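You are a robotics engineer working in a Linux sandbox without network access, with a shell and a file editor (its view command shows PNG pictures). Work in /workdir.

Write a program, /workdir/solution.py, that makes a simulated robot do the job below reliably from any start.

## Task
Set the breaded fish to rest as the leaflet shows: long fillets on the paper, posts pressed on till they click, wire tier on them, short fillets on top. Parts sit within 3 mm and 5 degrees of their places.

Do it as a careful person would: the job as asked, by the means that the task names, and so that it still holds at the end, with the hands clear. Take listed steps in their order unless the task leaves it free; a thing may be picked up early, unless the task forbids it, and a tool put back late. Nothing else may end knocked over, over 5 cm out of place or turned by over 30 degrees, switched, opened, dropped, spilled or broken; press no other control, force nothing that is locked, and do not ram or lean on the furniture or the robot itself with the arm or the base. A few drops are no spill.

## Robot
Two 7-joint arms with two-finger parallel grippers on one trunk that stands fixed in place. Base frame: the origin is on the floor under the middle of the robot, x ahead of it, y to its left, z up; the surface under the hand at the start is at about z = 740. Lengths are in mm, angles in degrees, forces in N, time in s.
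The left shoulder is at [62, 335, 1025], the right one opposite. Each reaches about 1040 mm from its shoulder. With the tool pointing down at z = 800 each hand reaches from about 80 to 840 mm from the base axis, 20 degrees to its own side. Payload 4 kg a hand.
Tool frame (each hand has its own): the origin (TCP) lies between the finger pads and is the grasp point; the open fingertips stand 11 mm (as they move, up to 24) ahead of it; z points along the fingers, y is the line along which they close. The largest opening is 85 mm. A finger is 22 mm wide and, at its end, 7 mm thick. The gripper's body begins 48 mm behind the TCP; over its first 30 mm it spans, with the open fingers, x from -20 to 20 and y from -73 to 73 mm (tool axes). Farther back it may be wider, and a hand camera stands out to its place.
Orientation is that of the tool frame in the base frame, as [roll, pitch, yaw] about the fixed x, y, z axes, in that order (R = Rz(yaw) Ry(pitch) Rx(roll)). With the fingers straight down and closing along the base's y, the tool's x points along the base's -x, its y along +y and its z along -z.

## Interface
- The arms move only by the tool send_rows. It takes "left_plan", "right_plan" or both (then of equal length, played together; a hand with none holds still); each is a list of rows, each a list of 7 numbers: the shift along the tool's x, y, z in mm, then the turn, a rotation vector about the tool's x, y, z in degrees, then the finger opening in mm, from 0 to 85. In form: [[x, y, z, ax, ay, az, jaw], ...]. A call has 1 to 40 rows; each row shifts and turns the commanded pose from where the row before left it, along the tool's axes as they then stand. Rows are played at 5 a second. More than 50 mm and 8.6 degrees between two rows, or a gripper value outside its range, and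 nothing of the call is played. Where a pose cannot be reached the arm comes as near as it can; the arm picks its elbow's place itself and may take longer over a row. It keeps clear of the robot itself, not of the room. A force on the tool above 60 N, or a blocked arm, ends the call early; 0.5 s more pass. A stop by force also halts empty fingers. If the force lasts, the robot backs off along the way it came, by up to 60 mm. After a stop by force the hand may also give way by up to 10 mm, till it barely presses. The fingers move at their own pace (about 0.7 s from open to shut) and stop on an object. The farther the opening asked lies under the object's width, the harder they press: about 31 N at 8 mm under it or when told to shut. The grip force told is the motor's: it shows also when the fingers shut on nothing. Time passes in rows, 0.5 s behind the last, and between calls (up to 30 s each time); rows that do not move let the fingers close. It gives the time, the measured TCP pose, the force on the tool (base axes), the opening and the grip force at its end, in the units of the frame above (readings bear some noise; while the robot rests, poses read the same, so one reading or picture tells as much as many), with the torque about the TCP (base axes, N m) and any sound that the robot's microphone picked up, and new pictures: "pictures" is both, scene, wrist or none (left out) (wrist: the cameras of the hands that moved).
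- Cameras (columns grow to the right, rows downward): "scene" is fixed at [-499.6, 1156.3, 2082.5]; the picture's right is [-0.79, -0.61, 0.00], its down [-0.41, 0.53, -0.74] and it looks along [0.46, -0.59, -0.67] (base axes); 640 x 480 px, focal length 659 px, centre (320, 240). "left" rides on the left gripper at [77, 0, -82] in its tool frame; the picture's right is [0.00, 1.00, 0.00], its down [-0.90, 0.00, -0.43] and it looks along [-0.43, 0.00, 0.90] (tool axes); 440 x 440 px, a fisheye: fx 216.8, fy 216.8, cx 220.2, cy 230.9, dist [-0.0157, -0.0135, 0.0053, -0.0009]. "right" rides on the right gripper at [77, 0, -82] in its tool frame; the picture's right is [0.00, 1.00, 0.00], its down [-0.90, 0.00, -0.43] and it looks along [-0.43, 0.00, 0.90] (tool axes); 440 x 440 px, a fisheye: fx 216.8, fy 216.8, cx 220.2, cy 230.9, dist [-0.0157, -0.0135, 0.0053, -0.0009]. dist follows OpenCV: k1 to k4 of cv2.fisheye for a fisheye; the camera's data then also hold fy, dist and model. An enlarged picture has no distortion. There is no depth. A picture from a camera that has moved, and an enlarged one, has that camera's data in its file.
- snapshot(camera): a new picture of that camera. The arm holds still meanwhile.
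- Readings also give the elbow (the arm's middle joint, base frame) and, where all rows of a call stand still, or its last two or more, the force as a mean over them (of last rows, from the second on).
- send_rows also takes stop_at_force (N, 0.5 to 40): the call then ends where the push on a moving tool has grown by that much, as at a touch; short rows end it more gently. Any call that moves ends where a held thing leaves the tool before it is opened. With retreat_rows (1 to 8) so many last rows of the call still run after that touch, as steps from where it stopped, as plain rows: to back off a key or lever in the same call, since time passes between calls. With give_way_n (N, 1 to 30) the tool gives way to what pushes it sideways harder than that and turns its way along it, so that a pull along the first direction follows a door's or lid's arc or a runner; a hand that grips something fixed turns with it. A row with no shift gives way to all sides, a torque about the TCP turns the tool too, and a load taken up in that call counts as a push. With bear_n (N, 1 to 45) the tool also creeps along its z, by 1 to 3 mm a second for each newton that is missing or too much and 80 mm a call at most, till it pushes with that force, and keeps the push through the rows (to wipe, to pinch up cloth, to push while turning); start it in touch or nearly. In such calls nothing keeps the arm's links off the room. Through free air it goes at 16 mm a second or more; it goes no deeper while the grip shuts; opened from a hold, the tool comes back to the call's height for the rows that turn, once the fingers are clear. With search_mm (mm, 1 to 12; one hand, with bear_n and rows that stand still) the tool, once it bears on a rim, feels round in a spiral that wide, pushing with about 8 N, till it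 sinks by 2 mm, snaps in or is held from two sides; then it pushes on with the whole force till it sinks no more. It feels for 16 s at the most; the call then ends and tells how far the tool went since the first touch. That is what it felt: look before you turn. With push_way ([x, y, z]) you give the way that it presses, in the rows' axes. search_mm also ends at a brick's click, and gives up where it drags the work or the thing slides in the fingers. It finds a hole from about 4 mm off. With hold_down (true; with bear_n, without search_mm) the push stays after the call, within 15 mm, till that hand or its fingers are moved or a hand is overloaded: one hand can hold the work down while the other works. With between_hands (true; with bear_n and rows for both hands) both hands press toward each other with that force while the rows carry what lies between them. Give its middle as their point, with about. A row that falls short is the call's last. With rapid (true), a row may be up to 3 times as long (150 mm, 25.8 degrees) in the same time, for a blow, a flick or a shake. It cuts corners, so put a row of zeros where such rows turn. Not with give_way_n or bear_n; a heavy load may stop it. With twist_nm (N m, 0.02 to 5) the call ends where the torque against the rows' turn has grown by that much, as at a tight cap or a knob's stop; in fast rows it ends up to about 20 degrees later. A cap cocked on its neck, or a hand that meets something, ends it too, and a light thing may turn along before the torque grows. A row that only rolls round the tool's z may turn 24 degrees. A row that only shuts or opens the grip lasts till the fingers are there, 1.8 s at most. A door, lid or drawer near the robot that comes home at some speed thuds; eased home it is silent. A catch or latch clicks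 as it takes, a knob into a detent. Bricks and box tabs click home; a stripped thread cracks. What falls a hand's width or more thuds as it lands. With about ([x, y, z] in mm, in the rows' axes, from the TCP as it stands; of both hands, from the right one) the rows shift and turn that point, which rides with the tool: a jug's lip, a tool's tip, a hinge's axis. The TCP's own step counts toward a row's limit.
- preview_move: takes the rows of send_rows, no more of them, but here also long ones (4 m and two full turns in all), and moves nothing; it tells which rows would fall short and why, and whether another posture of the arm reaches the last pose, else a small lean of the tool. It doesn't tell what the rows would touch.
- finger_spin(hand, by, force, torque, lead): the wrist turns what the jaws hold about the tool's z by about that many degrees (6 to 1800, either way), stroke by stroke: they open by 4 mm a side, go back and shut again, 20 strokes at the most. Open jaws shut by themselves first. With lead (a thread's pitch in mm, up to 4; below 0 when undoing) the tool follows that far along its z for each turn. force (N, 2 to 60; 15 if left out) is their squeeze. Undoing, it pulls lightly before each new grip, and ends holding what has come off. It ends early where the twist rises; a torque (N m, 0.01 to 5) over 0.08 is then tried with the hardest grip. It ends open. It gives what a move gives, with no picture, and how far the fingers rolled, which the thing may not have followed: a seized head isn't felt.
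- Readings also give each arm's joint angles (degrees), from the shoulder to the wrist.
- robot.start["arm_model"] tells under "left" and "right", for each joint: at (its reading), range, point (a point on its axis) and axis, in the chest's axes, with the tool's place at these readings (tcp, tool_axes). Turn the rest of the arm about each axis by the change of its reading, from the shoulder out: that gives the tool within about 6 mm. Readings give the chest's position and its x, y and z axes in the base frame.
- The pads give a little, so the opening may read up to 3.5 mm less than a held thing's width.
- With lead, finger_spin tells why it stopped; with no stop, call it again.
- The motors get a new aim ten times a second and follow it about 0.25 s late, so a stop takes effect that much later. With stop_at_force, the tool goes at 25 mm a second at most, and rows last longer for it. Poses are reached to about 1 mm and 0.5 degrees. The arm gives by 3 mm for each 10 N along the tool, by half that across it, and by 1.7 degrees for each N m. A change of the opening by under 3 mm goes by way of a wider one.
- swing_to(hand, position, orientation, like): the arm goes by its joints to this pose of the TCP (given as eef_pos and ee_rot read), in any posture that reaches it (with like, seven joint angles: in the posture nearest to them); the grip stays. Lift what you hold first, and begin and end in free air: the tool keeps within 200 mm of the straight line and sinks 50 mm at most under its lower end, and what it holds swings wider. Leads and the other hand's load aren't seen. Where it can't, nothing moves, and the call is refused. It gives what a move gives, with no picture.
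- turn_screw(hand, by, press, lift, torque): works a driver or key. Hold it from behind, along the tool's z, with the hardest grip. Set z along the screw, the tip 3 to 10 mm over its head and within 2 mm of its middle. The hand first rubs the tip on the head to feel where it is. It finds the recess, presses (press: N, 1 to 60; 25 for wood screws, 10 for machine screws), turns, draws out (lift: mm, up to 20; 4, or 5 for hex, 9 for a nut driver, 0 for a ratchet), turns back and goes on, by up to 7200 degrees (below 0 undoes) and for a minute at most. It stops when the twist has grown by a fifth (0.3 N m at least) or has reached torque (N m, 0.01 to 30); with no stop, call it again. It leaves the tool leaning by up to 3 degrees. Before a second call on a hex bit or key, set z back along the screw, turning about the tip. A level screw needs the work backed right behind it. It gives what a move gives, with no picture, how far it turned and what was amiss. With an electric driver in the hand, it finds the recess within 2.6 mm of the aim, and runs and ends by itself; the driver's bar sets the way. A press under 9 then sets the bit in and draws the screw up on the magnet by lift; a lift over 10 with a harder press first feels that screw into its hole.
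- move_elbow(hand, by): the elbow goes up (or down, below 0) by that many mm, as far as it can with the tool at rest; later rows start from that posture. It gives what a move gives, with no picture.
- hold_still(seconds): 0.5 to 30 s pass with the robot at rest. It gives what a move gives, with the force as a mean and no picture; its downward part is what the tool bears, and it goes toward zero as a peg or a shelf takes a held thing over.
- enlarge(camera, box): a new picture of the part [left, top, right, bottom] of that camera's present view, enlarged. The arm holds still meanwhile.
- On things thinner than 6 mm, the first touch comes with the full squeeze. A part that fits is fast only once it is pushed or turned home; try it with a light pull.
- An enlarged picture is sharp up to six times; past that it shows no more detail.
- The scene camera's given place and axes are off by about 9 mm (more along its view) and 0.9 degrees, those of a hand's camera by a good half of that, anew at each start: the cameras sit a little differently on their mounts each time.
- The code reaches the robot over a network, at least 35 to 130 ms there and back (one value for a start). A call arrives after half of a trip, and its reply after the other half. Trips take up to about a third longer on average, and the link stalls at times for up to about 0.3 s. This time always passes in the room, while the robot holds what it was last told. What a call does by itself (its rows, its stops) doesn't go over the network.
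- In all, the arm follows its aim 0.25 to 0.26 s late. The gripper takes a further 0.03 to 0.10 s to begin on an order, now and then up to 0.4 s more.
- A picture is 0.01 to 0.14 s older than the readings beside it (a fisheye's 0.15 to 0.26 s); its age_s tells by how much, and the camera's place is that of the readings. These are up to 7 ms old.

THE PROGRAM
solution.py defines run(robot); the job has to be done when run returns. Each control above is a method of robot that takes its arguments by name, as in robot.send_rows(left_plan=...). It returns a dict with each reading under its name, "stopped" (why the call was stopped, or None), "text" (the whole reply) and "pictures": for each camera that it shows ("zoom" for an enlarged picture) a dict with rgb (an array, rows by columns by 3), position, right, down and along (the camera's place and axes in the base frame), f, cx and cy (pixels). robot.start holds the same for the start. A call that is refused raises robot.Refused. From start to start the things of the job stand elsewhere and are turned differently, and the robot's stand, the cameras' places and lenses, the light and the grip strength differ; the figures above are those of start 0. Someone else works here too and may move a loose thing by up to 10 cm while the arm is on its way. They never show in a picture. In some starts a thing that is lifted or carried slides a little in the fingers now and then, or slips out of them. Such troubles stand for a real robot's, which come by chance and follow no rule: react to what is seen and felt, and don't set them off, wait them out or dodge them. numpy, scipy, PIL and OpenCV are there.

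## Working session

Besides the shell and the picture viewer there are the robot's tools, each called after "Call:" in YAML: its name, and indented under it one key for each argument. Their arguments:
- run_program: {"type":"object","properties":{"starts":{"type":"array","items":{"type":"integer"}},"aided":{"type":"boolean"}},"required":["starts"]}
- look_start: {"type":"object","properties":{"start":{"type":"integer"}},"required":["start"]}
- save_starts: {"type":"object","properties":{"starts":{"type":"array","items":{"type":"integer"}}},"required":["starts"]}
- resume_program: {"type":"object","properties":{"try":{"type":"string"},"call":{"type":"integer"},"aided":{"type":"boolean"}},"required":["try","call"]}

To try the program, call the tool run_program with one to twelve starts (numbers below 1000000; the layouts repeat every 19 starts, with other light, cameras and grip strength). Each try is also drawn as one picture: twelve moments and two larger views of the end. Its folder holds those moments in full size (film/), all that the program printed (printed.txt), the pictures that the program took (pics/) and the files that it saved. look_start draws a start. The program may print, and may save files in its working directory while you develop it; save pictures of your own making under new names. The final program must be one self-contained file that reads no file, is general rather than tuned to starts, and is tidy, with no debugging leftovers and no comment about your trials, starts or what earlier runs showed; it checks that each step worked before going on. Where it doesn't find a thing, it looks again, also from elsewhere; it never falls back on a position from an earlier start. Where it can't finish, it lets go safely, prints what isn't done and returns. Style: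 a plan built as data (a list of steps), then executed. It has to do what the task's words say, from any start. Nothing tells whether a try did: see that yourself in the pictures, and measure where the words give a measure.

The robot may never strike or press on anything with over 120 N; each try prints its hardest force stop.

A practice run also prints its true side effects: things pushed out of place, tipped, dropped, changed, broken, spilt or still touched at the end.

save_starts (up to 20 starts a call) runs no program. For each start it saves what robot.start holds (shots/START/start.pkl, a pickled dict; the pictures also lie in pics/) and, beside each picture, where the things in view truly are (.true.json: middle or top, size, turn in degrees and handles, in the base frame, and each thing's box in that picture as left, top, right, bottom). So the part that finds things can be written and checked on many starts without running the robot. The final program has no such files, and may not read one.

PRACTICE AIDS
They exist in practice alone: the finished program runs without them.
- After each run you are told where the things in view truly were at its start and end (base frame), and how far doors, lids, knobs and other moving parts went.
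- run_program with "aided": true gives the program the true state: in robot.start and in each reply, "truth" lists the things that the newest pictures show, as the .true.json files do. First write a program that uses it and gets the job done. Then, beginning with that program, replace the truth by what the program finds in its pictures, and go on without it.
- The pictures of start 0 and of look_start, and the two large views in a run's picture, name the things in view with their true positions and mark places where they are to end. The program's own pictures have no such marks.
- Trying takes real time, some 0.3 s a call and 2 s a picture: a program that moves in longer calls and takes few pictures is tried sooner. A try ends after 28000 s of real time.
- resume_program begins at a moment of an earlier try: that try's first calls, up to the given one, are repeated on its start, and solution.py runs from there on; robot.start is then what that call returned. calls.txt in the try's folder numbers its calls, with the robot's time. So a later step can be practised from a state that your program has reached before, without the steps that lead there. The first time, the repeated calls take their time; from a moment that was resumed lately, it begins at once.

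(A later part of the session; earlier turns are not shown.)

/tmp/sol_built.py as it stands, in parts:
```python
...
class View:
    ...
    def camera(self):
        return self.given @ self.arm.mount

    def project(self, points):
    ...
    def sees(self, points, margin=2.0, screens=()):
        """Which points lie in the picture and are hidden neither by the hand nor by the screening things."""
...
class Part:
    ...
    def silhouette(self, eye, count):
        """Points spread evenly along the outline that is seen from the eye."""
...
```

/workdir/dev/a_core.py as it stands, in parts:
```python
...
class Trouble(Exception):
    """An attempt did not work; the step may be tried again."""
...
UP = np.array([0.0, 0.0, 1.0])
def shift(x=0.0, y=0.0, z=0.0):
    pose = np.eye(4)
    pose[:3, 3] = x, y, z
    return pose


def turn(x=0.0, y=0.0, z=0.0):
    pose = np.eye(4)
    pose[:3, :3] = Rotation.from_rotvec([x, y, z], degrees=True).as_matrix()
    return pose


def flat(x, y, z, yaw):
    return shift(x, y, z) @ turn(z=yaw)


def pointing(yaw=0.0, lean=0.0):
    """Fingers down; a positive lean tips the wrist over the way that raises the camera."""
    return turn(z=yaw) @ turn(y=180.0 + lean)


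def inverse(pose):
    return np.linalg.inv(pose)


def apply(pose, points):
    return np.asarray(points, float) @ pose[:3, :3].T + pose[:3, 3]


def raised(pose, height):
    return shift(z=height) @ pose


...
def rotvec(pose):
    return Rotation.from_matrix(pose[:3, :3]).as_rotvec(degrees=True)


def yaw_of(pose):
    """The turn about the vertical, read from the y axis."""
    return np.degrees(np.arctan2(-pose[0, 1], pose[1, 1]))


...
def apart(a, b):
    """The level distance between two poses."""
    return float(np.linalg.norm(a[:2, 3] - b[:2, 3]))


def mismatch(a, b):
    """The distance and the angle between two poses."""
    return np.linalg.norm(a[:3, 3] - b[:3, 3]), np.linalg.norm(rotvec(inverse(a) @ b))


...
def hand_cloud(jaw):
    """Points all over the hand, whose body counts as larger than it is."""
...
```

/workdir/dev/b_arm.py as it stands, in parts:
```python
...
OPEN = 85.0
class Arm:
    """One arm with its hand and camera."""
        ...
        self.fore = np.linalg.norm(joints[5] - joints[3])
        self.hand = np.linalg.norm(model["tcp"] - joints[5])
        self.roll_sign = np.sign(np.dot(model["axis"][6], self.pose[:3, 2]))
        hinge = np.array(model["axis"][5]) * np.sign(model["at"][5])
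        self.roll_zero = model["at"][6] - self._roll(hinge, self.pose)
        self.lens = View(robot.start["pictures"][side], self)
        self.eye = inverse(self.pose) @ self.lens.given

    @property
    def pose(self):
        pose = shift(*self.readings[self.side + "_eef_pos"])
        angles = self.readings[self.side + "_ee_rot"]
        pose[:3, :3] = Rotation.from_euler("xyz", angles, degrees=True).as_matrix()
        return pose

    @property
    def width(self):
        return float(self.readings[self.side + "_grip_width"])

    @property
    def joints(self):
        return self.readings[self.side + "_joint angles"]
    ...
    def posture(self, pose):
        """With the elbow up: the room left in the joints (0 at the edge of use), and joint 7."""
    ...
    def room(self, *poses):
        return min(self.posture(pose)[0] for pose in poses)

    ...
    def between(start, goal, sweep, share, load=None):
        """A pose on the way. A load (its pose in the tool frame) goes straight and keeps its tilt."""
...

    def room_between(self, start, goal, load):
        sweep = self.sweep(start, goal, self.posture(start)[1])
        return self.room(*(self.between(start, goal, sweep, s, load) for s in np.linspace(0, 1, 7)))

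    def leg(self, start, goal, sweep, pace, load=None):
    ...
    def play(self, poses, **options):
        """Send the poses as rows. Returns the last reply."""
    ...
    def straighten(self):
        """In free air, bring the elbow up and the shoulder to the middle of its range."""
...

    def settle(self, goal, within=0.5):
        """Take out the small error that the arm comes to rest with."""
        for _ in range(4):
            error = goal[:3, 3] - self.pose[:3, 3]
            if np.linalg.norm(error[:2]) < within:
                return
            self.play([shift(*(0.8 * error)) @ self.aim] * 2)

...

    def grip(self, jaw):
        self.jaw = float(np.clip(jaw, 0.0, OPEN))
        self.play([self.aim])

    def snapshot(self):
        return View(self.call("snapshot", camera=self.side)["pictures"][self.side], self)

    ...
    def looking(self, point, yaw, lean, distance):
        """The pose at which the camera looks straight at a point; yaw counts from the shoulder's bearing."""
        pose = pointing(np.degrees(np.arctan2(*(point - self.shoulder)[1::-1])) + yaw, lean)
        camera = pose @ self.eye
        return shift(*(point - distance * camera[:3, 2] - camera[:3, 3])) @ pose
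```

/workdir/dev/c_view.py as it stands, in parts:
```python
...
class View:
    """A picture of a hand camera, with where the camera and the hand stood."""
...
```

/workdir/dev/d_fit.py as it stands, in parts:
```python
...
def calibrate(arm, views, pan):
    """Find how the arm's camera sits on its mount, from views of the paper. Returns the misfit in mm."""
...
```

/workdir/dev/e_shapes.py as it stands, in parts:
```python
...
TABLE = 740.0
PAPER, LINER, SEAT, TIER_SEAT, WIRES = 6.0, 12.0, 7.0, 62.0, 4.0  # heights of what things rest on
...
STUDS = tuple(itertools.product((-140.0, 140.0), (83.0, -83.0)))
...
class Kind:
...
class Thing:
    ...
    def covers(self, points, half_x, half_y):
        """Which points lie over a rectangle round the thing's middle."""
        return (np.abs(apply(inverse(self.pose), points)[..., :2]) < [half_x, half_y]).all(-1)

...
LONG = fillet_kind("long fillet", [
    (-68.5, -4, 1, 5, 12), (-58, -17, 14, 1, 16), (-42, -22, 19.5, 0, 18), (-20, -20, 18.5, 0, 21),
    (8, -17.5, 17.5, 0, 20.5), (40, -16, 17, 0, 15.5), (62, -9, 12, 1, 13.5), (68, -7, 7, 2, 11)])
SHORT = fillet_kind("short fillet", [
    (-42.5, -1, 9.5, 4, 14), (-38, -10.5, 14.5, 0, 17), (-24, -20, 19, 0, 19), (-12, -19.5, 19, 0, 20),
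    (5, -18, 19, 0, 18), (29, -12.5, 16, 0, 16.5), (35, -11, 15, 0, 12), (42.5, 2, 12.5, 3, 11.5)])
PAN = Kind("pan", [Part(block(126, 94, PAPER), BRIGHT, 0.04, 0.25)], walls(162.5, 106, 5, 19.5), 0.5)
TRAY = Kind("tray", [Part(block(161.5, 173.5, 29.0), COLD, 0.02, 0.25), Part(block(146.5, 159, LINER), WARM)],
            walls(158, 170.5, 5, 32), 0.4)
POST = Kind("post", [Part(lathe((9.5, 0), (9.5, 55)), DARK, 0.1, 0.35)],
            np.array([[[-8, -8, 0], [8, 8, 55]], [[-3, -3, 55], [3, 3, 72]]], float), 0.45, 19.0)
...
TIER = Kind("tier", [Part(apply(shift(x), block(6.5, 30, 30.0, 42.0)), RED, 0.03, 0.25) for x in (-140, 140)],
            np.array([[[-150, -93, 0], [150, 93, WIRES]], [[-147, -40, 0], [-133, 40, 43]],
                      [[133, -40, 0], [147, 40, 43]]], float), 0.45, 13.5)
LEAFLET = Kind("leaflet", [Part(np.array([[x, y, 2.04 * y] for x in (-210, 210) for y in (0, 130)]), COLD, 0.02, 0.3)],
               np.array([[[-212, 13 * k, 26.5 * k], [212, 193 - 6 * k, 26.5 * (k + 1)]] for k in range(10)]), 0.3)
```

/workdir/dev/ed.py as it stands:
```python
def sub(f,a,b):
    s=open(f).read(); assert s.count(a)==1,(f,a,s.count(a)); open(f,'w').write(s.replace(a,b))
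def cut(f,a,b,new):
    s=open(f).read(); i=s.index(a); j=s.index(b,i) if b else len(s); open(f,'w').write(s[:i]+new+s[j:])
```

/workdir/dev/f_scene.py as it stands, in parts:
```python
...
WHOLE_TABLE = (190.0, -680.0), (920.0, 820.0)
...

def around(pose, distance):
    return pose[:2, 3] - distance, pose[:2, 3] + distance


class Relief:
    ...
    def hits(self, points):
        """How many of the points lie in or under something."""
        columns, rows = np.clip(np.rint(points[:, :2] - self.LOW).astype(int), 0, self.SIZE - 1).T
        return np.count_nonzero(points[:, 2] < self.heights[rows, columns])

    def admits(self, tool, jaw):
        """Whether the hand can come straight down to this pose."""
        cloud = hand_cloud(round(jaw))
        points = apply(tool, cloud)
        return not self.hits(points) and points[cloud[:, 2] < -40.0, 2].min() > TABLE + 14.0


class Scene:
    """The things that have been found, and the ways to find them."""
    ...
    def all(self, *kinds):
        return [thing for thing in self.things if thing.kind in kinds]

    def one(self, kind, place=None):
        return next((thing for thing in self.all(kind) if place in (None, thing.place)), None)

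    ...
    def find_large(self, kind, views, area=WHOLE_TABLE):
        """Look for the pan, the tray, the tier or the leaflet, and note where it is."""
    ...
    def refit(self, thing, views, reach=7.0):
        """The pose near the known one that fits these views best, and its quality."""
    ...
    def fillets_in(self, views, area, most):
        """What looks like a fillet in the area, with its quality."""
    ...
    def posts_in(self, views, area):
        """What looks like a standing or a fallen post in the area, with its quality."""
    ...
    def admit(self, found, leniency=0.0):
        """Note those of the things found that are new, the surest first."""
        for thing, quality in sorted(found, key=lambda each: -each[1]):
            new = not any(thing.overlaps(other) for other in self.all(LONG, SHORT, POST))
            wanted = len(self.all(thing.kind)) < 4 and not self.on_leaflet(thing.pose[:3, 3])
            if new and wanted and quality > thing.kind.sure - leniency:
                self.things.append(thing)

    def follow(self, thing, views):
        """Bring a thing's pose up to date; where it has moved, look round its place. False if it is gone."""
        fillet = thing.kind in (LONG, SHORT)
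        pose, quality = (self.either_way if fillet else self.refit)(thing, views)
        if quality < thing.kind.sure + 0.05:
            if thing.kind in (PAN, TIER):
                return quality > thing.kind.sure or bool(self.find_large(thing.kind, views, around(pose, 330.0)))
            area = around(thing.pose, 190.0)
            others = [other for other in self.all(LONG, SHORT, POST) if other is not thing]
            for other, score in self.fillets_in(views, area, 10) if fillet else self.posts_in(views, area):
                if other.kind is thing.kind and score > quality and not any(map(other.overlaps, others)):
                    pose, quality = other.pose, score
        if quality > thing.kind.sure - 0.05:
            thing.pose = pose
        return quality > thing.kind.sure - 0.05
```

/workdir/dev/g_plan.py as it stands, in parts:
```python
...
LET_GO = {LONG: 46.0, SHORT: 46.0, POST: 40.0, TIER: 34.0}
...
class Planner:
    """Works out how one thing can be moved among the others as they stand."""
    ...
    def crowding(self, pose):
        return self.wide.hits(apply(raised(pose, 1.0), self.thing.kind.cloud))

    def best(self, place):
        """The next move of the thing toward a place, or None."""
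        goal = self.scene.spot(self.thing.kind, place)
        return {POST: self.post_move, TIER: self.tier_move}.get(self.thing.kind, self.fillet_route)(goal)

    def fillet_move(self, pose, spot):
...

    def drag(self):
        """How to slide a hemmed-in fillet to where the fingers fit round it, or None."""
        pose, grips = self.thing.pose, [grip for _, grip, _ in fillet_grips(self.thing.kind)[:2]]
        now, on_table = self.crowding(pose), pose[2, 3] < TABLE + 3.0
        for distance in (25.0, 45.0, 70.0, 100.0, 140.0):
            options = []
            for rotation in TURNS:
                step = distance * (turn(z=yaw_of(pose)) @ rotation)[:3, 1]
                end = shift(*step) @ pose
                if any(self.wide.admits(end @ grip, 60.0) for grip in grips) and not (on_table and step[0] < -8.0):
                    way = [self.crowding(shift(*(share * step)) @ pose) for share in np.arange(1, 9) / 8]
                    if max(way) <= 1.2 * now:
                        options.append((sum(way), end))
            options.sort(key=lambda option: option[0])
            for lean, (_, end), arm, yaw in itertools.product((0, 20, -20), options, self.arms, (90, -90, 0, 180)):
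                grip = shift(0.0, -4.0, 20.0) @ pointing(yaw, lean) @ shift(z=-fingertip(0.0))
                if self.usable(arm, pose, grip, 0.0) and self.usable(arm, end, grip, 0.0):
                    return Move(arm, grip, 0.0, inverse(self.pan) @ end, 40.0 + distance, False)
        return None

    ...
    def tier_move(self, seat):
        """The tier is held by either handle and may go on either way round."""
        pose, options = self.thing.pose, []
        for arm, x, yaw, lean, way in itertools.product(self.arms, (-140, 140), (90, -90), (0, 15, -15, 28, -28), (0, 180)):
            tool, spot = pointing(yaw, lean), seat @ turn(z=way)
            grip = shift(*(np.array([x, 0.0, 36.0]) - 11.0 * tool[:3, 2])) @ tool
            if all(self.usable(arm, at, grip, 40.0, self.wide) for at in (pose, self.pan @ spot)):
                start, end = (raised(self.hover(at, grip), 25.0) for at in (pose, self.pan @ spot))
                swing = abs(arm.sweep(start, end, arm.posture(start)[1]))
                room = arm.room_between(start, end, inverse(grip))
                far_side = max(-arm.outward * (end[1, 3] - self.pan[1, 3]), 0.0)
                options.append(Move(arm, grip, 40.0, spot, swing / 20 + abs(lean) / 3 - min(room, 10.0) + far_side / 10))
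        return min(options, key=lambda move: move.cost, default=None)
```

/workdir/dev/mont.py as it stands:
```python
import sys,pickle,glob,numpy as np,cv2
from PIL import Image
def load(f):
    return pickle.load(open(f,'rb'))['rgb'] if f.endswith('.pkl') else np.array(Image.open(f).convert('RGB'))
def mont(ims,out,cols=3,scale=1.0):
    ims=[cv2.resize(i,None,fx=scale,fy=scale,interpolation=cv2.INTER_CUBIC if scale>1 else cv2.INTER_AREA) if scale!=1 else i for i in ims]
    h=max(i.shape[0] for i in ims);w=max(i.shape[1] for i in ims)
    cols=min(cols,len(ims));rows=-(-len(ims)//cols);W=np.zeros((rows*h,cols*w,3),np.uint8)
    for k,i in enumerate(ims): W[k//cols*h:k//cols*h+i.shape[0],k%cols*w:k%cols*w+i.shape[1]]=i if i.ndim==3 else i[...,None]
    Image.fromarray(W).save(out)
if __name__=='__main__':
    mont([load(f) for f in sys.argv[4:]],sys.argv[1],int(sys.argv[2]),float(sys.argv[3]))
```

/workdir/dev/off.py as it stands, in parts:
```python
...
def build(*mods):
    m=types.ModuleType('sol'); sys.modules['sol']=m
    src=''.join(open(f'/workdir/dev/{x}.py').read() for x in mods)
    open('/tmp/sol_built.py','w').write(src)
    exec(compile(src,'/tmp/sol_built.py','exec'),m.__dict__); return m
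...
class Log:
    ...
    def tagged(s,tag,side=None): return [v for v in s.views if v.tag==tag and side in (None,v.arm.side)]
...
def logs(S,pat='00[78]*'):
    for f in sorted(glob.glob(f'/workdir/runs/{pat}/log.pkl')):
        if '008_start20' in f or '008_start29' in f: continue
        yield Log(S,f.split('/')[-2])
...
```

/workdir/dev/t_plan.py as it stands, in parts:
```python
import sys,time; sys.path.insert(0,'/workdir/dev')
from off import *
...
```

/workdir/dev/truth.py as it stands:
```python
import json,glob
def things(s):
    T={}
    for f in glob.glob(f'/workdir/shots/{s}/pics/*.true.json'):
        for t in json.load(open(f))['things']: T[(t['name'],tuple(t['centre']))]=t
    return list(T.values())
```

```bash
cd /workdir/dev; python3 - <<'E'
from ed import *
cut('b_arm.py','    def settle(','    def grip(','''    def settle(self, goal):
        """Take out the small error that the arm comes to rest with."""
        for _ in range(4):
            error = inverse(self.pose) @ goal
            if apart(self.pose, goal) < 0.5 and np.linalg.norm(rotvec(error)) < 0.25:
                return
            self.play([self.aim @ shift(*(0.8 * error[:3, 3])) @ turn(*(0.8 * rotvec(error)))] * 2)

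    def lower(self, depth, force):
        """Go slowly straight down; True where a touch ended the move."""
        count = int(depth / 4.0) + 1
        poses = [raised(self.aim, -depth * (i + 1) / count) for i in range(count)]
        return bool(self.play(poses, stop_at_force=force)["stopped"])

    def bear(self, force, shifts, **options):
        """Press straight down while the tool goes through these shifts. Returns what was told."""
        down = [float(v) for v in -self.aim[2, :3]]
        poses = [shift(*step) @ self.aim for step in shifts]
        return self.play(poses, bear_n=force, push_way=down, **options)["text"]

''')
sub('g_plan.py','''    def drag(self):''','''    def aside(self):
        """A move to a free place in the tray, or None."""
        tray = inverse(self.pan) @ self.scene.one(TRAY).pose
        for x, y, yaw in itertools.product((-80, -15, 50, 100), (80, 0, -80), (0, 180)):
            spot = tray @ flat(x, y, LINER, yaw)
            move = None if self.crowding(self.pan @ spot) else self.fillet_move(self.thing.pose, spot)
            if move and self.wide.admits(self.pan @ spot @ move.grip, 60.0):
                return replace(move, final=False)
        return None

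    def drag(self):''')
E
cat > h_job.py <<'E'
# ---------------------------------------------------------------- doing the job

# Where the hands look from: x, y, z and lean. The later rounds are for what the earlier ones missed.
ROUNDS = (
    [(340, -465, 1000, 0), (580, -465, 1000, 15), (580, -220, 1000, 15), (340, -220, 1000, 0),
     (340, 560, 1000, 0), (580, 560, 1000, 15), (580, 300, 1000, 15), (580, 40, 1000, 15), (340, 40, 1000, 0),
     (340, 300, 1000, 0)],
    [(x, y, 910, 15) for y in (-440, -290, -140, 10, 160, 310, 460) for x in (330, 500, 660)],
)
PAN_LOOKS = ((180, 25, 210), (270, 0, 300), (90, 20, 210), (40, -15, 330), (140, 0, 230),
             (220, 10, 260), (110, 5, 300), (180, 0, 320))
NEAR = 50.0  # the height of the last look before the fingers go down


class Lost(Trouble):
    """A thing is not where it should be; the table has to be looked over again."""


@dataclass
class Held:
    arm: Arm
    thing: Thing      # its pose is where it was taken from
    load: np.ndarray  # its pose in the tool frame


class Job:
    """The steps of the job. Each returns whether its aim is now met, and may be called again."""

    def __init__(self, robot):
        readings = dict(robot.start)
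        self.arms = [Arm(robot, side, readings) for side in ("right", "left")]
        self.scene, self.views, self.held = Scene(), [], None

    # -- moving

    def travel(self, arm, goal):
        """Take the hand, and what it holds, over all things and round the leaflet to a pose."""
        held = self.held if self.held and self.held.arm is arm else None
        cloud, load = hand_cloud(round(max(arm.jaw, arm.width))), held and held.load
        if held:
            cloud = np.concatenate([cloud, apply(load, held.thing.kind.cloud)])
        pace = 30.0 if held else 45.0
        if apart(arm.aim, goal) < 15.0 and mismatch(arm.aim, goal)[1] < 12.0:
            return arm.move(goal, pace=pace, load=load)
        relief, ceiling = self.scene.relief(spare=5.0), self.scene.ceiling
        ends = [raised(pose, max(ceiling - apply(pose, cloud)[:, 2].min(), 0.0)) for pose in (arm.aim, goal)]
        routes = []
        for share in (0.0, 0.25, 0.5, 0.8):
            vias = [shift(*(share * ([440.0, 150.0 * arm.outward] - end[:2, 3])), 30.0 * share) @ end for end in ends]
            route = [ends[0], *vias, ends[1]] if share else ends
            way = [pose for start, end in zip(route, route[1:]) for pose in arm.way(start, end, load)[1:-1]]
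            if not any(relief.hits(apply(pose, cloud)) for pose in way):
                routes.append((min(arm.room(*way), 0.0) - share, route))
                if routes[-1][0] >= -share:
                    break
        if not routes:
            raise Trouble(f"no free way for the {arm.side} hand")
        stops = [arm.aim, *max(routes, key=lambda route: route[0])[1], goal]
        arm.move(*(b for a, b in zip(stops, stops[1:]) if sum(mismatch(a, b)) > 0.01 or b is goal), pace=pace, load=load)

    def go(self, arm, goal):
        """Travel once the other arm, if it is idle, is out of the way."""
        for other in self.arms:
            idle = other is not arm and not (self.held and self.held.arm is other)
            if idle and apart(other.aim, other.park) > 20.0:
                self.travel(other, other.park)
        self.travel(arm, goal)

    def free(self, arm, poses):
        """Those of the poses at which the hand can stand in free air."""
        relief, ceiling = self.scene.relief(spare=12.0), self.scene.ceiling
        others = [other.aim if self.held else other.park for other in self.arms if other is not arm]
        return [pose for pose in poses if pose[2, 3] > ceiling + 15.0 and arm.room(pose) > 2.0
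                and relief.admits(pose, OPEN) and apart(pose, others[0]) > 280.0]

    def look(self, arm, pose):
        arm.jaw = OPEN
        self.go(arm, pose)
        return arm.snapshot()

    # -- looking

    def look_round(self, stations):
        views = []
        for x, y, z, lean in stations:
            arm = self.arms[y > 0]
            views += [self.look(arm, pose) for pose in self.free(arm, [shift(x, y, z) @ pointing(180.0, lean)])]
        return views

    def get_ready(self):
        for arm in self.arms:
            arm.jaw = OPEN
            arm.straighten()
            self.travel(arm, arm.park)
        return True

    def find_fixtures(self):
        """Find the pan, the tray and the leaflet."""
        self.views = self.look_round(ROUNDS[0])
        for kind in (PAN, TRAY, LEAFLET):
            if not self.scene.find_large(kind, self.views):
                raise Trouble(f"the {kind.name} was not found")
        return True

    def calibrate_camera(self, number):
        arm, pan = self.arms[number], self.scene.one(PAN)
        poses = self.free(arm, [arm.looking(apply(pan.pose, PAPER * UP), *look) for look in PAN_LOOKS])[:5]
        views = [self.look(arm, pose) for pose in sorted(poses, key=lambda pose: arm.posture(pose)[1])]
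        if len(views) < 3 or calibrate(arm, views, pan) > 0.6:
            arm.mount = np.eye(4)
            self.scene.find_large(PAN, views[-2:], around(pan.pose, 330.0))
            raise Trouble("the views of the pan do not agree")
        return True

    def find_parts(self):
        """Find every part that is not yet on the stand, looking again from nearer for what is missing."""
        scene, views, self.views = self.scene, self.views, []
        for number, stations in enumerate(ROUNDS):
            views = views if views and not number else views + self.look_round(stations)
            scene.take_stock(views, 0.05 * number)
            if not scene.missing:
                return True
        raise Lost("not found: " + ", ".join(kind.name for kind in scene.missing))

    def watch(self, thing, views):
        if not self.scene.follow(thing, views):
            self.scene.things.remove(thing)
            raise Lost(f"a {thing.kind.name} is not where it was")

    def check_pan(self, arm, view):
        """See that the pan stands where it stood; if not, measure it anew."""
        pan = self.scene.one(PAN)
        pose, quality = self.scene.refit(pan, [view], 4.0)
        if quality > PAN.sure and stray(PAN, pose, pan.pose) < 2.0:
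            return
        poses = self.free(arm, [arm.looking(apply(pan.pose, PAPER * UP), *look) for look in PAN_LOOKS[::-1]])[:2]
        before, views = pan.pose, []
        for pose in poses:
            self.go(arm, pose)
            views.append(arm.snapshot())
        if views and self.scene.follow(pan, views):
            for thing in self.scene.things:
                if thing.place is not None and stray(PAN, before, pan.pose) > 2.0:
                    thing.pose = pan.pose @ inverse(before) @ thing.pose

    # -- taking and setting down

    def choose(self, kind, place):
        """The part for a place and its next move."""
        scene = self.scene
        things = [thing for thing in scene.all(kind) if thing.place == place]
        things = things or [thing for thing in scene.all(kind) if thing.place is None]
        if not things:
            raise Lost(f"no {kind.name} is in sight")
        planners = [Planner(scene, self.arms, thing) for thing in things]
        options = [(planner.best(place), planner.thing) for planner in planners]
        if kind in FILLETS and not any(move for move, _ in options):
            options = [(planner.drag(), planner.thing) for planner in planners]
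        options = [option for option in options if option[0]]
        if not options:
            raise Lost(f"the hands cannot get at a {kind.name}")
        return min(options, key=lambda option: option[0].cost)

    def approach(self, thing, move):
        """Bring the hand over its grip, looking on the way. False if the move no longer suits what is seen."""
        scene, arm, planned = self.scene, move.arm, thing.pose
        arm.jaw = move.jaw
        for height in (max(scene.ceiling - planned[2, 3], NEAR) + 20.0, NEAR):
            self.go(arm, raised(thing.pose @ move.grip, height))
            self.watch(thing, [arm.snapshot()])
            distance, angle = mismatch(planned, thing.pose)
            if distance > 8.0 or angle > 10.0 or not scene.relief(thing, 0.0).admits(thing.pose @ move.grip, move.jaw):
                return False
        above = raised(thing.pose @ move.grip, NEAR)
        arm.settle(above)
        return True

    def take(self, thing, move):
        """Grip the thing and lift it. False if the move has to be planned anew."""
        arm, kind = move.arm, thing.kind
        if not self.approach(thing, move):
            return False
        tool = thing.pose @ move.grip
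        if arm.lower(arm.pose[2, 3] - tool[2, 3], 5.0) and arm.pose[2, 3] > tool[2, 3] + 4.0:
            raise Lost(f"the fingers met something on their way to a {kind.name}")
        arm.grip(max(kind.width - 16.0, 0.0))
        if abs(arm.width - kind.width) > 6.0:
            raise Lost(f"the fingers did not close on a {kind.name}")
        self.scene.things.remove(thing)
        self.held = Held(arm, thing, inverse(arm.pose) @ thing.pose)
        arm.move(raised(arm.aim, 25.0), pace=10.0)
        return True

    def see_load(self, views):
        """Measure how the thing lies in the fingers."""
        arm, kind = self.held.arm, self.held.thing.kind
        if arm.width < kind.width - 7.0:
            raise Lost(f"a {kind.name} slipped out of the fingers")
        pose, quality = self.scene.refit(Thing(kind, arm.pose @ self.held.load), views, 8.0)
        if quality > kind.sure:
            self.held.load = inverse(arm.pose) @ pose

    def bring(self, move, heights):
        """Carry the thing over its spot and come down through these heights, measuring at each."""
        arm, pan = move.arm, self.scene.one(PAN)
        for height in heights:
            self.go(arm, raised(pan.pose @ move.spot, height) @ inverse(self.held.load))
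            view = arm.snapshot()
            self.see_load([view])
            if height == heights[0]:
                self.check_pan(arm, view)
        goal = raised(pan.pose @ move.spot, heights[-1]) @ inverse(self.held.load)
        self.go(arm, goal)
        arm.settle(goal)

    def let_go(self, place):
        """Open the fingers, lift the hand and note where the thing was left."""
        arm, thing = self.held.arm, self.held.thing
        thing.pose, thing.place, self.held = arm.pose @ self.held.load, place, None
        self.scene.things.append(thing)
        arm.grip(LET_GO[thing.kind])
        arm.move(raised(arm.aim, NEAR), pace=15.0)
        return thing

    def height_over(self, move):
        return max(self.scene.ceiling - TABLE - move.spot[2, 3], NEAR)

    # -- fillets

    def drag(self, fillet, move):
        """Slide a fillet along with a fingertip on its back."""
        arm, step = move.arm, (self.scene.one(PAN).pose @ move.spot - fillet.pose)[:3, 3]
        if self.approach(fillet, move):
            if not arm.lower(NEAR + 8.0, 3.0):
                raise Lost("the fingers did not find the fillet")
            start, count = arm.pose, int(np.linalg.norm(step) / 4.0) + 1
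            arm.bear(4.0, [step * max(i, 0) / count for i in range(-2, count + 1)])
            fillet.pose = shift(*(arm.pose - start)[:2, 3]) @ fillet.pose
            arm.move(raised(arm.aim, 2 * NEAR), pace=20.0)
            arm.grip(OPEN)
            self.watch(fillet, [arm.snapshot()])

    def move_fillet(self, fillet, move, place):
        arm = move.arm
        if not self.take(fillet, move):
            return
        self.bring(move, (self.height_over(move), 14.0))
        if not arm.lower(20.0, 3.0):
            raise Lost("the fillet did not come to rest where it should")
        self.let_go(place if move.final else None)
        fillet.pose = flat(*fillet.pose[:2, 3], TABLE + move.spot[2, 3], yaw_of(fillet.pose))
        arm.jaw = OPEN
        arm.move(raised(arm.aim, 25.0))
        self.watch(fillet, [arm.snapshot()])

    def sits(self, thing):
        """Whether a part is where it belongs, with something to spare."""
        if not thing:
            return False
        distance, angle = mismatch(thing.pose, self.scene.one(PAN).pose @ self.scene.spot(thing.kind, thing.place))
        return distance < 1.8 and angle < 3.0

    def lay_fillet(self, kind, place):
        if not self.sits(self.scene.one(kind, place)):
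            move, fillet = self.choose(kind, place)
            if move.jaw:
                self.move_fillet(fillet, move, place)
            else:
                self.drag(fillet, move)
        return self.sits(self.scene.one(kind, place))

    def make_room(self):
        """Take short fillets that the stand would hem in over to the tray."""
        scene, built = self.scene, Scene()
        stand = [(POST, number) for number in range(len(STUDS))] + [(TIER, 0)]
        built.things = [Thing(kind, scene.one(PAN).pose @ scene.spot(kind, place), place) for kind, place in stand]
        built.things += scene.all(PAN, TRAY, LEAFLET, SHORT)
        for fillet in scene.all(SHORT):
            if scene.one(PAN).covers(fillet.pose[:3, 3], 250, 190) and not Planner(built, self.arms, fillet).best(3):
                move = Planner(scene, self.arms, fillet).aside()
                if move and not scene.one(TRAY).covers(fillet.pose[:3, 3], 157, 170):
                    self.move_fillet(fillet, move, None)
                    return False
        return True

    # -- posts

    def press_post(self, place):
        move, post = self.choose(POST, place)
        arm = move.arm
        if not self.take(post, move):
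            return False
        self.bring(move, (self.height_over(move), 24.0))
        arm.lower(28.0, 4.0)
        told = arm.bear(18.0, np.zeros((5, 3)), search_mm=4.0)
        if "snap" not in told:
            raise Trouble("a post did not click")
        self.let_go(place)
        post.pose = self.scene.one(PAN).pose @ move.spot
        arm.move(raised(arm.aim, 25.0))
        self.watch(post, [arm.snapshot()])
        return apart(post.pose, self.scene.one(PAN).pose @ move.spot) < 3.0

    # -- the tier

    def side_views(self, arm, point, count=2):
        """Views of a point from directions that differ as much as may be."""
        looks = itertools.product(range(0, 360, 30), (-15, 10, 35, 55), (200, 280))
        poses = self.free(arm, [arm.looking(point, *look) for look in looks])
        if len(poses) < count:
            raise Trouble("there is no place to look from")
        sights = np.array([(pose @ arm.eye)[:3, 2] for pose in poses])
        pair = np.unravel_index(np.abs(sights @ sights.T - 0.45).argmin(), (len(poses),) * 2)
        return [self.look(arm, poses[index]) for index in pair]

    def seat_tier(self):
        move, tier = self.choose(TIER, 0)
        arm, pan = move.arm, self.scene.one(PAN)
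        other = next(each for each in self.arms if each is not arm)
        if not self.take(tier, move):
            return False
        handle, far = (np.array([side * np.sign(move.grip[0, 3]) * 140.0, 0.0, 36.0]) for side in (1, -1))
        self.held.load = self.held.load @ shift(*handle) @ turn(y=3.0 * np.sign(far[0])) @ shift(*-handle)
        for height in (self.height_over(move), 32.0):
            self.go(arm, raised(pan.pose @ move.spot, height) @ inverse(self.held.load))
            views = self.side_views(other, apply(arm.pose @ self.held.load, far))
            self.see_load(views + [arm.snapshot()])
        goal = raised(pan.pose @ move.spot, 24.0) @ inverse(self.held.load)
        self.go(arm, goal)
        arm.settle(goal)
        arm.lower(30.0, 6.0)
        self.let_go(0)
        seat = pan.pose @ move.spot
        tier.pose = seat
        views = [view for each, end in ((other, far), (arm, handle)) for view in self.side_views(each, apply(seat, end))]
        self.watch(tier, views)
        distance, angle = mismatch(tier.pose, seat)
        return distance < 3.5 and angle < 1.5

    # -- ending and recovering

    def hands_clear(self):
        for arm in self.arms:
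            self.travel(arm, arm.park)
        return True

    def recover(self):
        """Put back what is held, open the fingers and lift the hands."""
        held = self.held
        if held and held.arm.width > held.thing.kind.width - 7.0:
            origin = held.thing.pose
            with suppress(Trouble, held.arm.robot.Refused):
                held.arm.move(raised(held.arm.aim, 25.0), pace=15.0)
                self.go(held.arm, raised(origin, 25.0) @ inverse(held.load))
            held.arm.lower(held.arm.pose[2, 3] - TABLE - 15.0, 4.0)
            self.let_go(None)
        self.held = None
        for arm in self.arms:
            if arm.pose[2, 3] < self.scene.ceiling + 25.0:
                arm.grip(max(arm.jaw, arm.width + 8.0))
                arm.move(raised(arm.aim, self.scene.ceiling + 30.0 - arm.pose[2, 3]), pace=20.0)


@dataclass
class Step:
    aim: str
    action: object
    arguments: tuple = ()
    tries: int = 8


PLAN = [
    Step("get the arms ready", Job.get_ready),
    Step("find the pan, the tray and the leaflet", Job.find_fixtures, tries=3),
    *(Step(f"calibrate camera {number + 1} on the pan", Job.calibrate_camera, (number,), 4) for number in range(2)),
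    Step("find the parts", Job.find_parts, tries=2),
    *(Step(f"lay long fillet {place + 1} on the paper", Job.lay_fillet, (LONG, place)) for place in range(4)),
    Step("make room round the pan", Job.make_room),
    *(Step(f"press post {place + 1} on till it clicks", Job.press_post, (place,)) for place in range(4)),
    Step("set the wire tier on the posts", Job.seat_tier),
    *(Step(f"lay short fillet {place + 1} on the tier", Job.lay_fillet, (SHORT, place)) for place in range(4)),
    Step("take the hands away", Job.hands_clear),
]


def carry_out(job, step, refused):
    """Try a step till its aim is met. Returns whether it is."""
    lost = False
    for _ in range(step.tries):
        try:
            if lost and step.action is not Job.find_parts:
                job.find_parts()
            lost = False
            if step.action(job, *step.arguments):
                return True
        except (Trouble, refused) as trouble:
            print(f"{step.aim}: {trouble}")
            lost = lost or isinstance(trouble, Lost)
            with suppress(Trouble, refused):
                job.recover()
    return False


def run(robot):
    job = Job(robot)
    for number, step in enumerate(PLAN):
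        if not carry_out(job, step, robot.Refused):
            with suppress(Trouble, robot.Refused):
                job.hands_clear()
            print("Not done:", "; ".join(step.aim for step in PLAN[number:-1]))
            return
    print("The fish is set to rest.")
E
python3 - <<'E'
import sys; sys.path.insert(0,'/workdir/dev')
from ed import *
sub('b_arm.py','''    def room_between(self, start, goal, load):
        sweep = self.sweep(start, goal, self.posture(start)[1])
        return self.room(*(self.between(start, goal, sweep, s, load) for s in np.linspace(0, 1, 7)))
''','''    def way(self, start, goal, load):
        """Poses along the way from start to goal, to check it by."""
        sweep = self.sweep(start, goal, self.posture(start)[1])
        count = 3 + int(max(abs(sweep) / 15.0, apart(start, goal) / 40.0))
        return [self.between(start, goal, sweep, share, load) for share in np.linspace(0, 1, count)]
''')
sub('g_plan.py','room = arm.room_between(start, end, inverse(grip))','room = arm.room(*arm.way(start, end, inverse(grip)))')
sub('e_shapes.py','''PAN = Kind(''','''FILLETS = (LONG, SHORT)
PAN = Kind(''')
sub('f_scene.py','''def around(''','''def stray(kind, a, b):
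    """How far any point of a thing lies from itself at two poses."""
    return np.linalg.norm(apply(a, kind.cloud) - apply(b, kind.cloud), axis=1).max()


def around(''')
sub('f_scene.py','''    def follow(''','''    def take_stock(self, views, leniency):
        """Find anew everything that is not on the stand."""
        self.things = [thing for thing in self.things if thing.place is not None or thing.kind in (PAN, TRAY, LEAFLET)]
        for kind in (TRAY, LEAFLET) if self.one(TIER, 0) else (TRAY, LEAFLET, TIER):
            self.find_large(kind, views)
        self.admit(self.fillets_in(views, WHOLE_TABLE, 16), leniency)
        if POST in self.missing:
            self.admit(self.posts_in(views, WHOLE_TABLE), leniency)

    def follow(''')
sub('f_scene.py','''    @property
    def screens(''','''    @property
    def missing(self):
        return [kind for kind, count in ((LONG, 4), (POST, 4), (TIER, 1), (SHORT, 4)) if len(self.all(kind)) < count]

    @property
    def screens(''')
E
cat > devtail.py <<'E'


# ======== development only
import pickle as _pickle, time as _time, traceback as _tb
class Recorder:
    def __init__(self, robot):
        self._r=robot; self.start=robot.start; self.Refused=robot.Refused; self.log=[('start',{},self._pack(robot.start),'')]; self.tag=''; self.notes=[]
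    def _pack(self,r):
        r=dict(r)
        r['pictures']={c:{**p,'rgb':cv2.imencode('.png',np.ascontiguousarray(p['rgb']))[1].tobytes()} for c,p in (r.get('pictures') or {}).items()}
        return r
    def __getattr__(self,n):
        f=getattr(self._r,n)
        def g(**k):
            r=f(**k); self.log.append((n,k,self._pack(r),self.tag)); return r
        return g
    def save(self): _pickle.dump(self.log,open('log.pkl','wb')); _pickle.dump(self.notes,open('notes.pkl','wb'))
_run=run
def run(robot):
    robot=Recorder(robot)
    def simple(x):
        if isinstance(x,Thing): return ('Thing',x.kind.name,x.pose.copy(),x.place)
        if isinstance(x,Move): return ('Move',x.arm.side,x.grip,x.jaw,x.spot,x.cost,x.final)
        if isinstance(x,Kind): return x.name
        if isinstance(x,Arm): return x.side
        if isinstance(x,View): return ('View',x.call)
        if isinstance(x,(list,tuple)): return [simple(y) for y in x]
        return x
    v0=View.__init__
    def v1(self,*a): v0(self,*a); self.call=len(robot.log)-1
    View.__init__=v1
    jobs=[]
    def spy(cls,name,state=False):
        f=getattr(cls,name)
        def g(self,*a,**k):
            if cls is Job and not jobs: jobs.append(self)
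            before=simple(a); c0=len(robot.log)-1; out='raised'; t0=_time.process_time()
            if state: robot.tag=name
            try:
                r=f(self,*a,**k); out=simple(r); return r
            except Exception as e:
                out='raised '+repr(e); raise
            finally:
                j=jobs[0] if jobs else None
                robot.notes.append(dict(name=name,calls=(c0,len(robot.log)-1),args=before,out=out,cpu=_time.process_time()-t0,
                    things=simple(j.scene.things) if j else None,held=j and j.held and (j.held.arm.side,j.held.thing.kind.name,j.held.load.copy()),mounts=j and {a.side:a.mount.copy() for a in j.arms}))
        setattr(cls,name,g); return f,g
    for st in PLAN:
        n=st.action.__name__
        if n!='g' and getattr(Job,n).__name__!='g': spy(Job,n,True)
        if n!='g': st.action=getattr(Job,n)
    for n in ('choose','take','see_load','let_go','check_pan','watch','drag','recover','approach'):
        if hasattr(Job,n): spy(Job,n)
    for n in ('refit','find_large','admit','take_stock'): spy(Scene,n) if n!='refit' else None
    c0=calibrate
    def c1(arm,views,pan):
        r=c0(arm,views,pan); robot.notes.append(dict(name='calibrate',calls=(len(robot.log)-1,)*2,args=[arm.side,len(views)],out=r,cpu=0,things=None,held=None,mounts=None)); return r
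    globals()['calibrate']=c1
    try: _run(robot)
    except Exception: _tb.print_exc(file=__import__('sys').stdout)
    finally: robot.save(); print('calls',len(robot.log),'pics',sum(len(x[2]['pictures']) for x in robot.log),'t',robot.log[-1][2]['time'],'cpu',round(_time.process_time()))
E
cat > mk.sh <<'E'
#!/bin/bash
cd /workdir/dev; cat a_core.py b_arm.py c_view.py d_fit.py e_shapes.py f_scene.py g_plan.py h_job.py > ../solution.py
[ "$1" = final ] || cat devtail.py >> ../solution.py
python3 -c "import ast;ast.parse(open('/workdir/solution.py').read())"; wc -l ../solution.py
E
chmod +x mk.sh; ./mk.sh
```

```text
1487 ../solution.py
```

Call:
run_program:
  starts: [51]
  aided: true

```text
start 51: the program ran to its end; ended at 159 s after 70 calls; force stops 0; side effects: none; picture: runs/010_start51/film.png
truly, at the start (base frame, mm): lined resting pan middle [458.0, 140.0, 750.0], turned -180.0 degrees; upper wire tier middle [577.0, 554.0, 769.0], turned 146.0 degrees; long breaded fillet middle [576.0, -148.0, 762.0], turned -87.0 degrees; long breaded fillet middle [615.0, -36.0, 750.0], turned -100.0 degrees; long breaded fillet middle [576.0, -284.0, 762.0], turned -92.0 degrees; long breaded fillet middle [568.0, -352.0, 762.0], turned 93.0 degrees; short breaded fillet middle [429.0, -148.0, 762.0], turned -87.0 degrees; short breaded fillet middle [421.0, -216.0, 762.0], turned 88.0 degrees; short breaded fillet middle [429.0, -284.0, 762.0], turned -92.0 degrees; short breaded fillet middle [410.0, -359.0, 762.0], turned -125.0 degrees; rack post middle [535.0, 288.0, 776.0], turned -126.0 degrees; rack post middle [663.0, 225.0, 776.0], turned -175.0 degrees; rack post middle [376.0, 358.0, 784.0], turned 1.0 degrees; rack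 post middle [655.0, 287.0, 776.0], turned -53.0 degrees; black dredging tray middle [510.0, -250.0, 756.0], turned -90.0 degrees; white drying board middle [526.0, 459.0, 750.0], turned -89.0 degrees
truly, at the end (base frame, mm): lined resting pan middle [458.0, 140.0, 750.0], turned -180.0 degrees; upper wire tier middle [577.0, 554.0, 769.0], turned 146.0 degrees; long breaded fillet middle [576.0, -148.0, 762.0], turned -87.0 degrees; long breaded fillet middle [615.0, -36.0, 750.0], turned -100.0 degrees; long breaded fillet middle [576.0, -284.0, 762.0], turned -92.0 degrees; long breaded fillet middle [568.0, -352.0, 762.0], turned 93.0 degrees; short breaded fillet middle [429.0, -148.0, 762.0], turned -87.0 degrees; short breaded fillet middle [421.0, -216.0, 762.0], turned 88.0 degrees; short breaded fillet middle [429.0, -284.0, 762.0], turned -92.0 degrees; short breaded fillet middle [410.0, -359.0, 762.0], turned -125.0 degrees; rack post middle [535.0, 288.0, 776.0], turned -126.0 degrees; rack post middle [663.0, 225.0, 776.0], turned -175.0 degrees; rack post middle [376.0, 358.0, 784.0], turned 1.0 degrees; rack post middle [655.0, 287.0, 776.0], turned -53.0 degrees; white drying board middle [526.0, 459.0, 750.0], turned -89.0 degrees; black dredging tray middle [510.0, -250.0, 756.0], turned -90.0 degrees
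calibrate camera 1 on the pan: the views of the pan do not agree
calibrate camera 1 on the pan: the views of the pan do not agree
calibrate camera 1 on the pan: the views of the pan do not agree
calibrate camera 1 on the pan: the views of the pan do not agree
Not done: calibrate camera 1 on the pan; calibrate camera 2 on the pan; find the parts; lay long fillet 1 on the paper; lay long fillet 2 on the paper; lay long fillet 3 on the paper; lay long fillet 4 on the paper; make room round the pan; press post 1 on till it clicks; press post 2 on till it clicks; press post 3 on till it clicks; press post 4 on till it clicks; set the wire tier on the posts; lay short fillet 1 on the tier; lay short fillet 2 on the tier; lay short fillet 3 on the tier; lay short fillet 4 on the tier
calls 71 pics 33 t 158.8 cpu 9
```

```bash
cd /workdir/dev; cat > an.py <<'E'
import sys,time,re; sys.path.insert(0,'/workdir/dev')
from off import *
from truth import things
S=build('a_core','b_arm','c_view','d_fit','e_shapes','f_scene','g_plan','h_job'); globals().update({k:v for k,v in S.__dict__.items() if not k.startswith('_') and k!='run'})
np.set_printoptions(suppress=True,precision=2,linewidth=160)
KINDS={k.name:k for k in (LONG,SHORT,PAN,TRAY,POST,TIER,LEAFLET)}
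WORD={LONG:'long',SHORT:'short',PAN:'pan',TRAY:'tray',POST:'post',TIER:'tier',LEAFLET:'leaflet'}
def load(pat):
    f=sorted(glob.glob(f'/workdir/runs/{pat}/log.pkl'))[-1]; g=Log(S,f.split('/')[-2]); g.notes=pickle.load(open(f.replace('log.pkl','notes.pkl'),'rb'))
    m=[n['mounts'] for n in g.notes if n['mounts']][-1]
    for s,a in g.arms.items(): a.mount=m[s]
    g.by={v.call:v for v in g.views}; return g
def loads(pat):
    for f in sorted(glob.glob(f'/workdir/runs/{pat}/log.pkl')): yield load(f.split('/')[-2])
def scene_of(note):
    sc=Scene(); sc.things=[Thing(KINDS[k],p,pl) for _,k,p,pl in note['things']]; return sc
def draw(v,things,scale=2,gain=1.0,col=(255,0,255)):
    im=cv2.resize(np.clip(v.rgb*gain,0,255).astype('u1'),None,fx=scale,fy=scale,interpolation=cv2.INTER_CUBIC)
    for t in things:
        for p in t.kind.parts:
            P=apply(t.pose,p.silhouette(apply(inverse(t.pose),v.camera[:3,3]),72)); P=P[v.sees(P)]
            for q in v.project(P): cv2.circle(im,tuple(np.rint((q+.5)*scale-.5).astype(int).tolist()),1,col,-1)
    cv2.putText(im,str(v.call),(5,25),0,.8,(255,255,0),2); return im
E
cat > t_b.py <<'E'
from an import *
g=load('010_start51')
for n in g.notes: print(n['name'],n['calls'],n['args'] if n['name']=='calibrate' else n['args'][:1], n['out'] if n['name']!='find_large' else n['out'] and (n['out'][2][:3,3],yaw_of(n['out'][2])),round(n['cpu'],1))
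n=[n for n in g.notes if n['name']=='find_fixtures'][0]; sc=scene_of(n); pan=sc.one(PAN)
V=g.tagged('calibrate_camera')[:5]; print(calibrate(V[0].arm,V,pan),V[0].arm.mount,pan.pose)
mont([draw(v,[pan],1.3) for v in V],'/workdir/my/a.png',3)
E
python3 t_b.py
```

```text
get_ready (0, 2) [] True 0.1
find_large (23, 23) ['pan'] (array([460.25, 142.48, 740.  ]), np.float64(-179.39903689113746)) 0.7
find_large (23, 23) ['tray'] (array([ 507.49, -246.5 ,  740.  ]), np.float64(-89.7576858837829)) 1.1
find_large (23, 23) ['leaflet'] (array([764.1, 111.4, 740. ]), np.float64(-92.85402597479299)) 1.1
find_fixtures (2, 23) [] True 3.6
calibrate (34, 34) ['right', 5] 0.920691799166051 0
find_large (34, 34) ['pan'] (array([458.93, 136.71, 740.  ]), np.float64(-179.58862718921563)) 0.4
calibrate_camera (23, 34) [0] raised Trouble('the views of the pan do not agree') 1.2
recover (34, 34) [] None 0.0
calibrate (45, 45) ['right', 5] 1.002757843978026 0
find_large (45, 45) ['pan'] (array([458.85, 136.82, 740.  ]), np.float64(-179.62578918658846)) 0.3
calibrate_camera (34, 45) [0] raised Trouble('the views of the pan do not agree') 0.9
recover (45, 45) [] None 0.0
calibrate (56, 56) ['right', 5] 0.7749908222890678 0
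find_large (56, 56) ['pan'] (array([458.77, 136.7 , 740.  ]), np.float64(-179.60230442916796)) 0.3
calibrate_camera (45, 56) [0] raised Trouble('the views of the pan do not agree') 0.9
recover (56, 56) [] None 0.0
calibrate (67, 67) ['right', 5] 0.997428997217134 0
find_large (67, 67) ['pan'] (array([458.73, 136.93, 740.  ]), np.float64(-179.62631094988583)) 0.2
calibrate_camera (56, 67) [0] raised Trouble('the views of the pan do not agree') 0.8
recover (67, 67) [] None 0.0
hands_clear (67, 70) [] True 0.0
0.920691799166051 [[ 1.   -0.    0.01 -1.05]
 [ 0.    1.    0.   -5.65]
 [-0.01 -0.    1.    2.56]
 [ 0.    0.    0.    1.  ]] [[ -1.     0.01   0.   459.51]
 [ -0.01  -1.     0.   139.47]
 [  0.     0.     1.   740.  ]
 [  0.     0.     0.     1.  ]]
```

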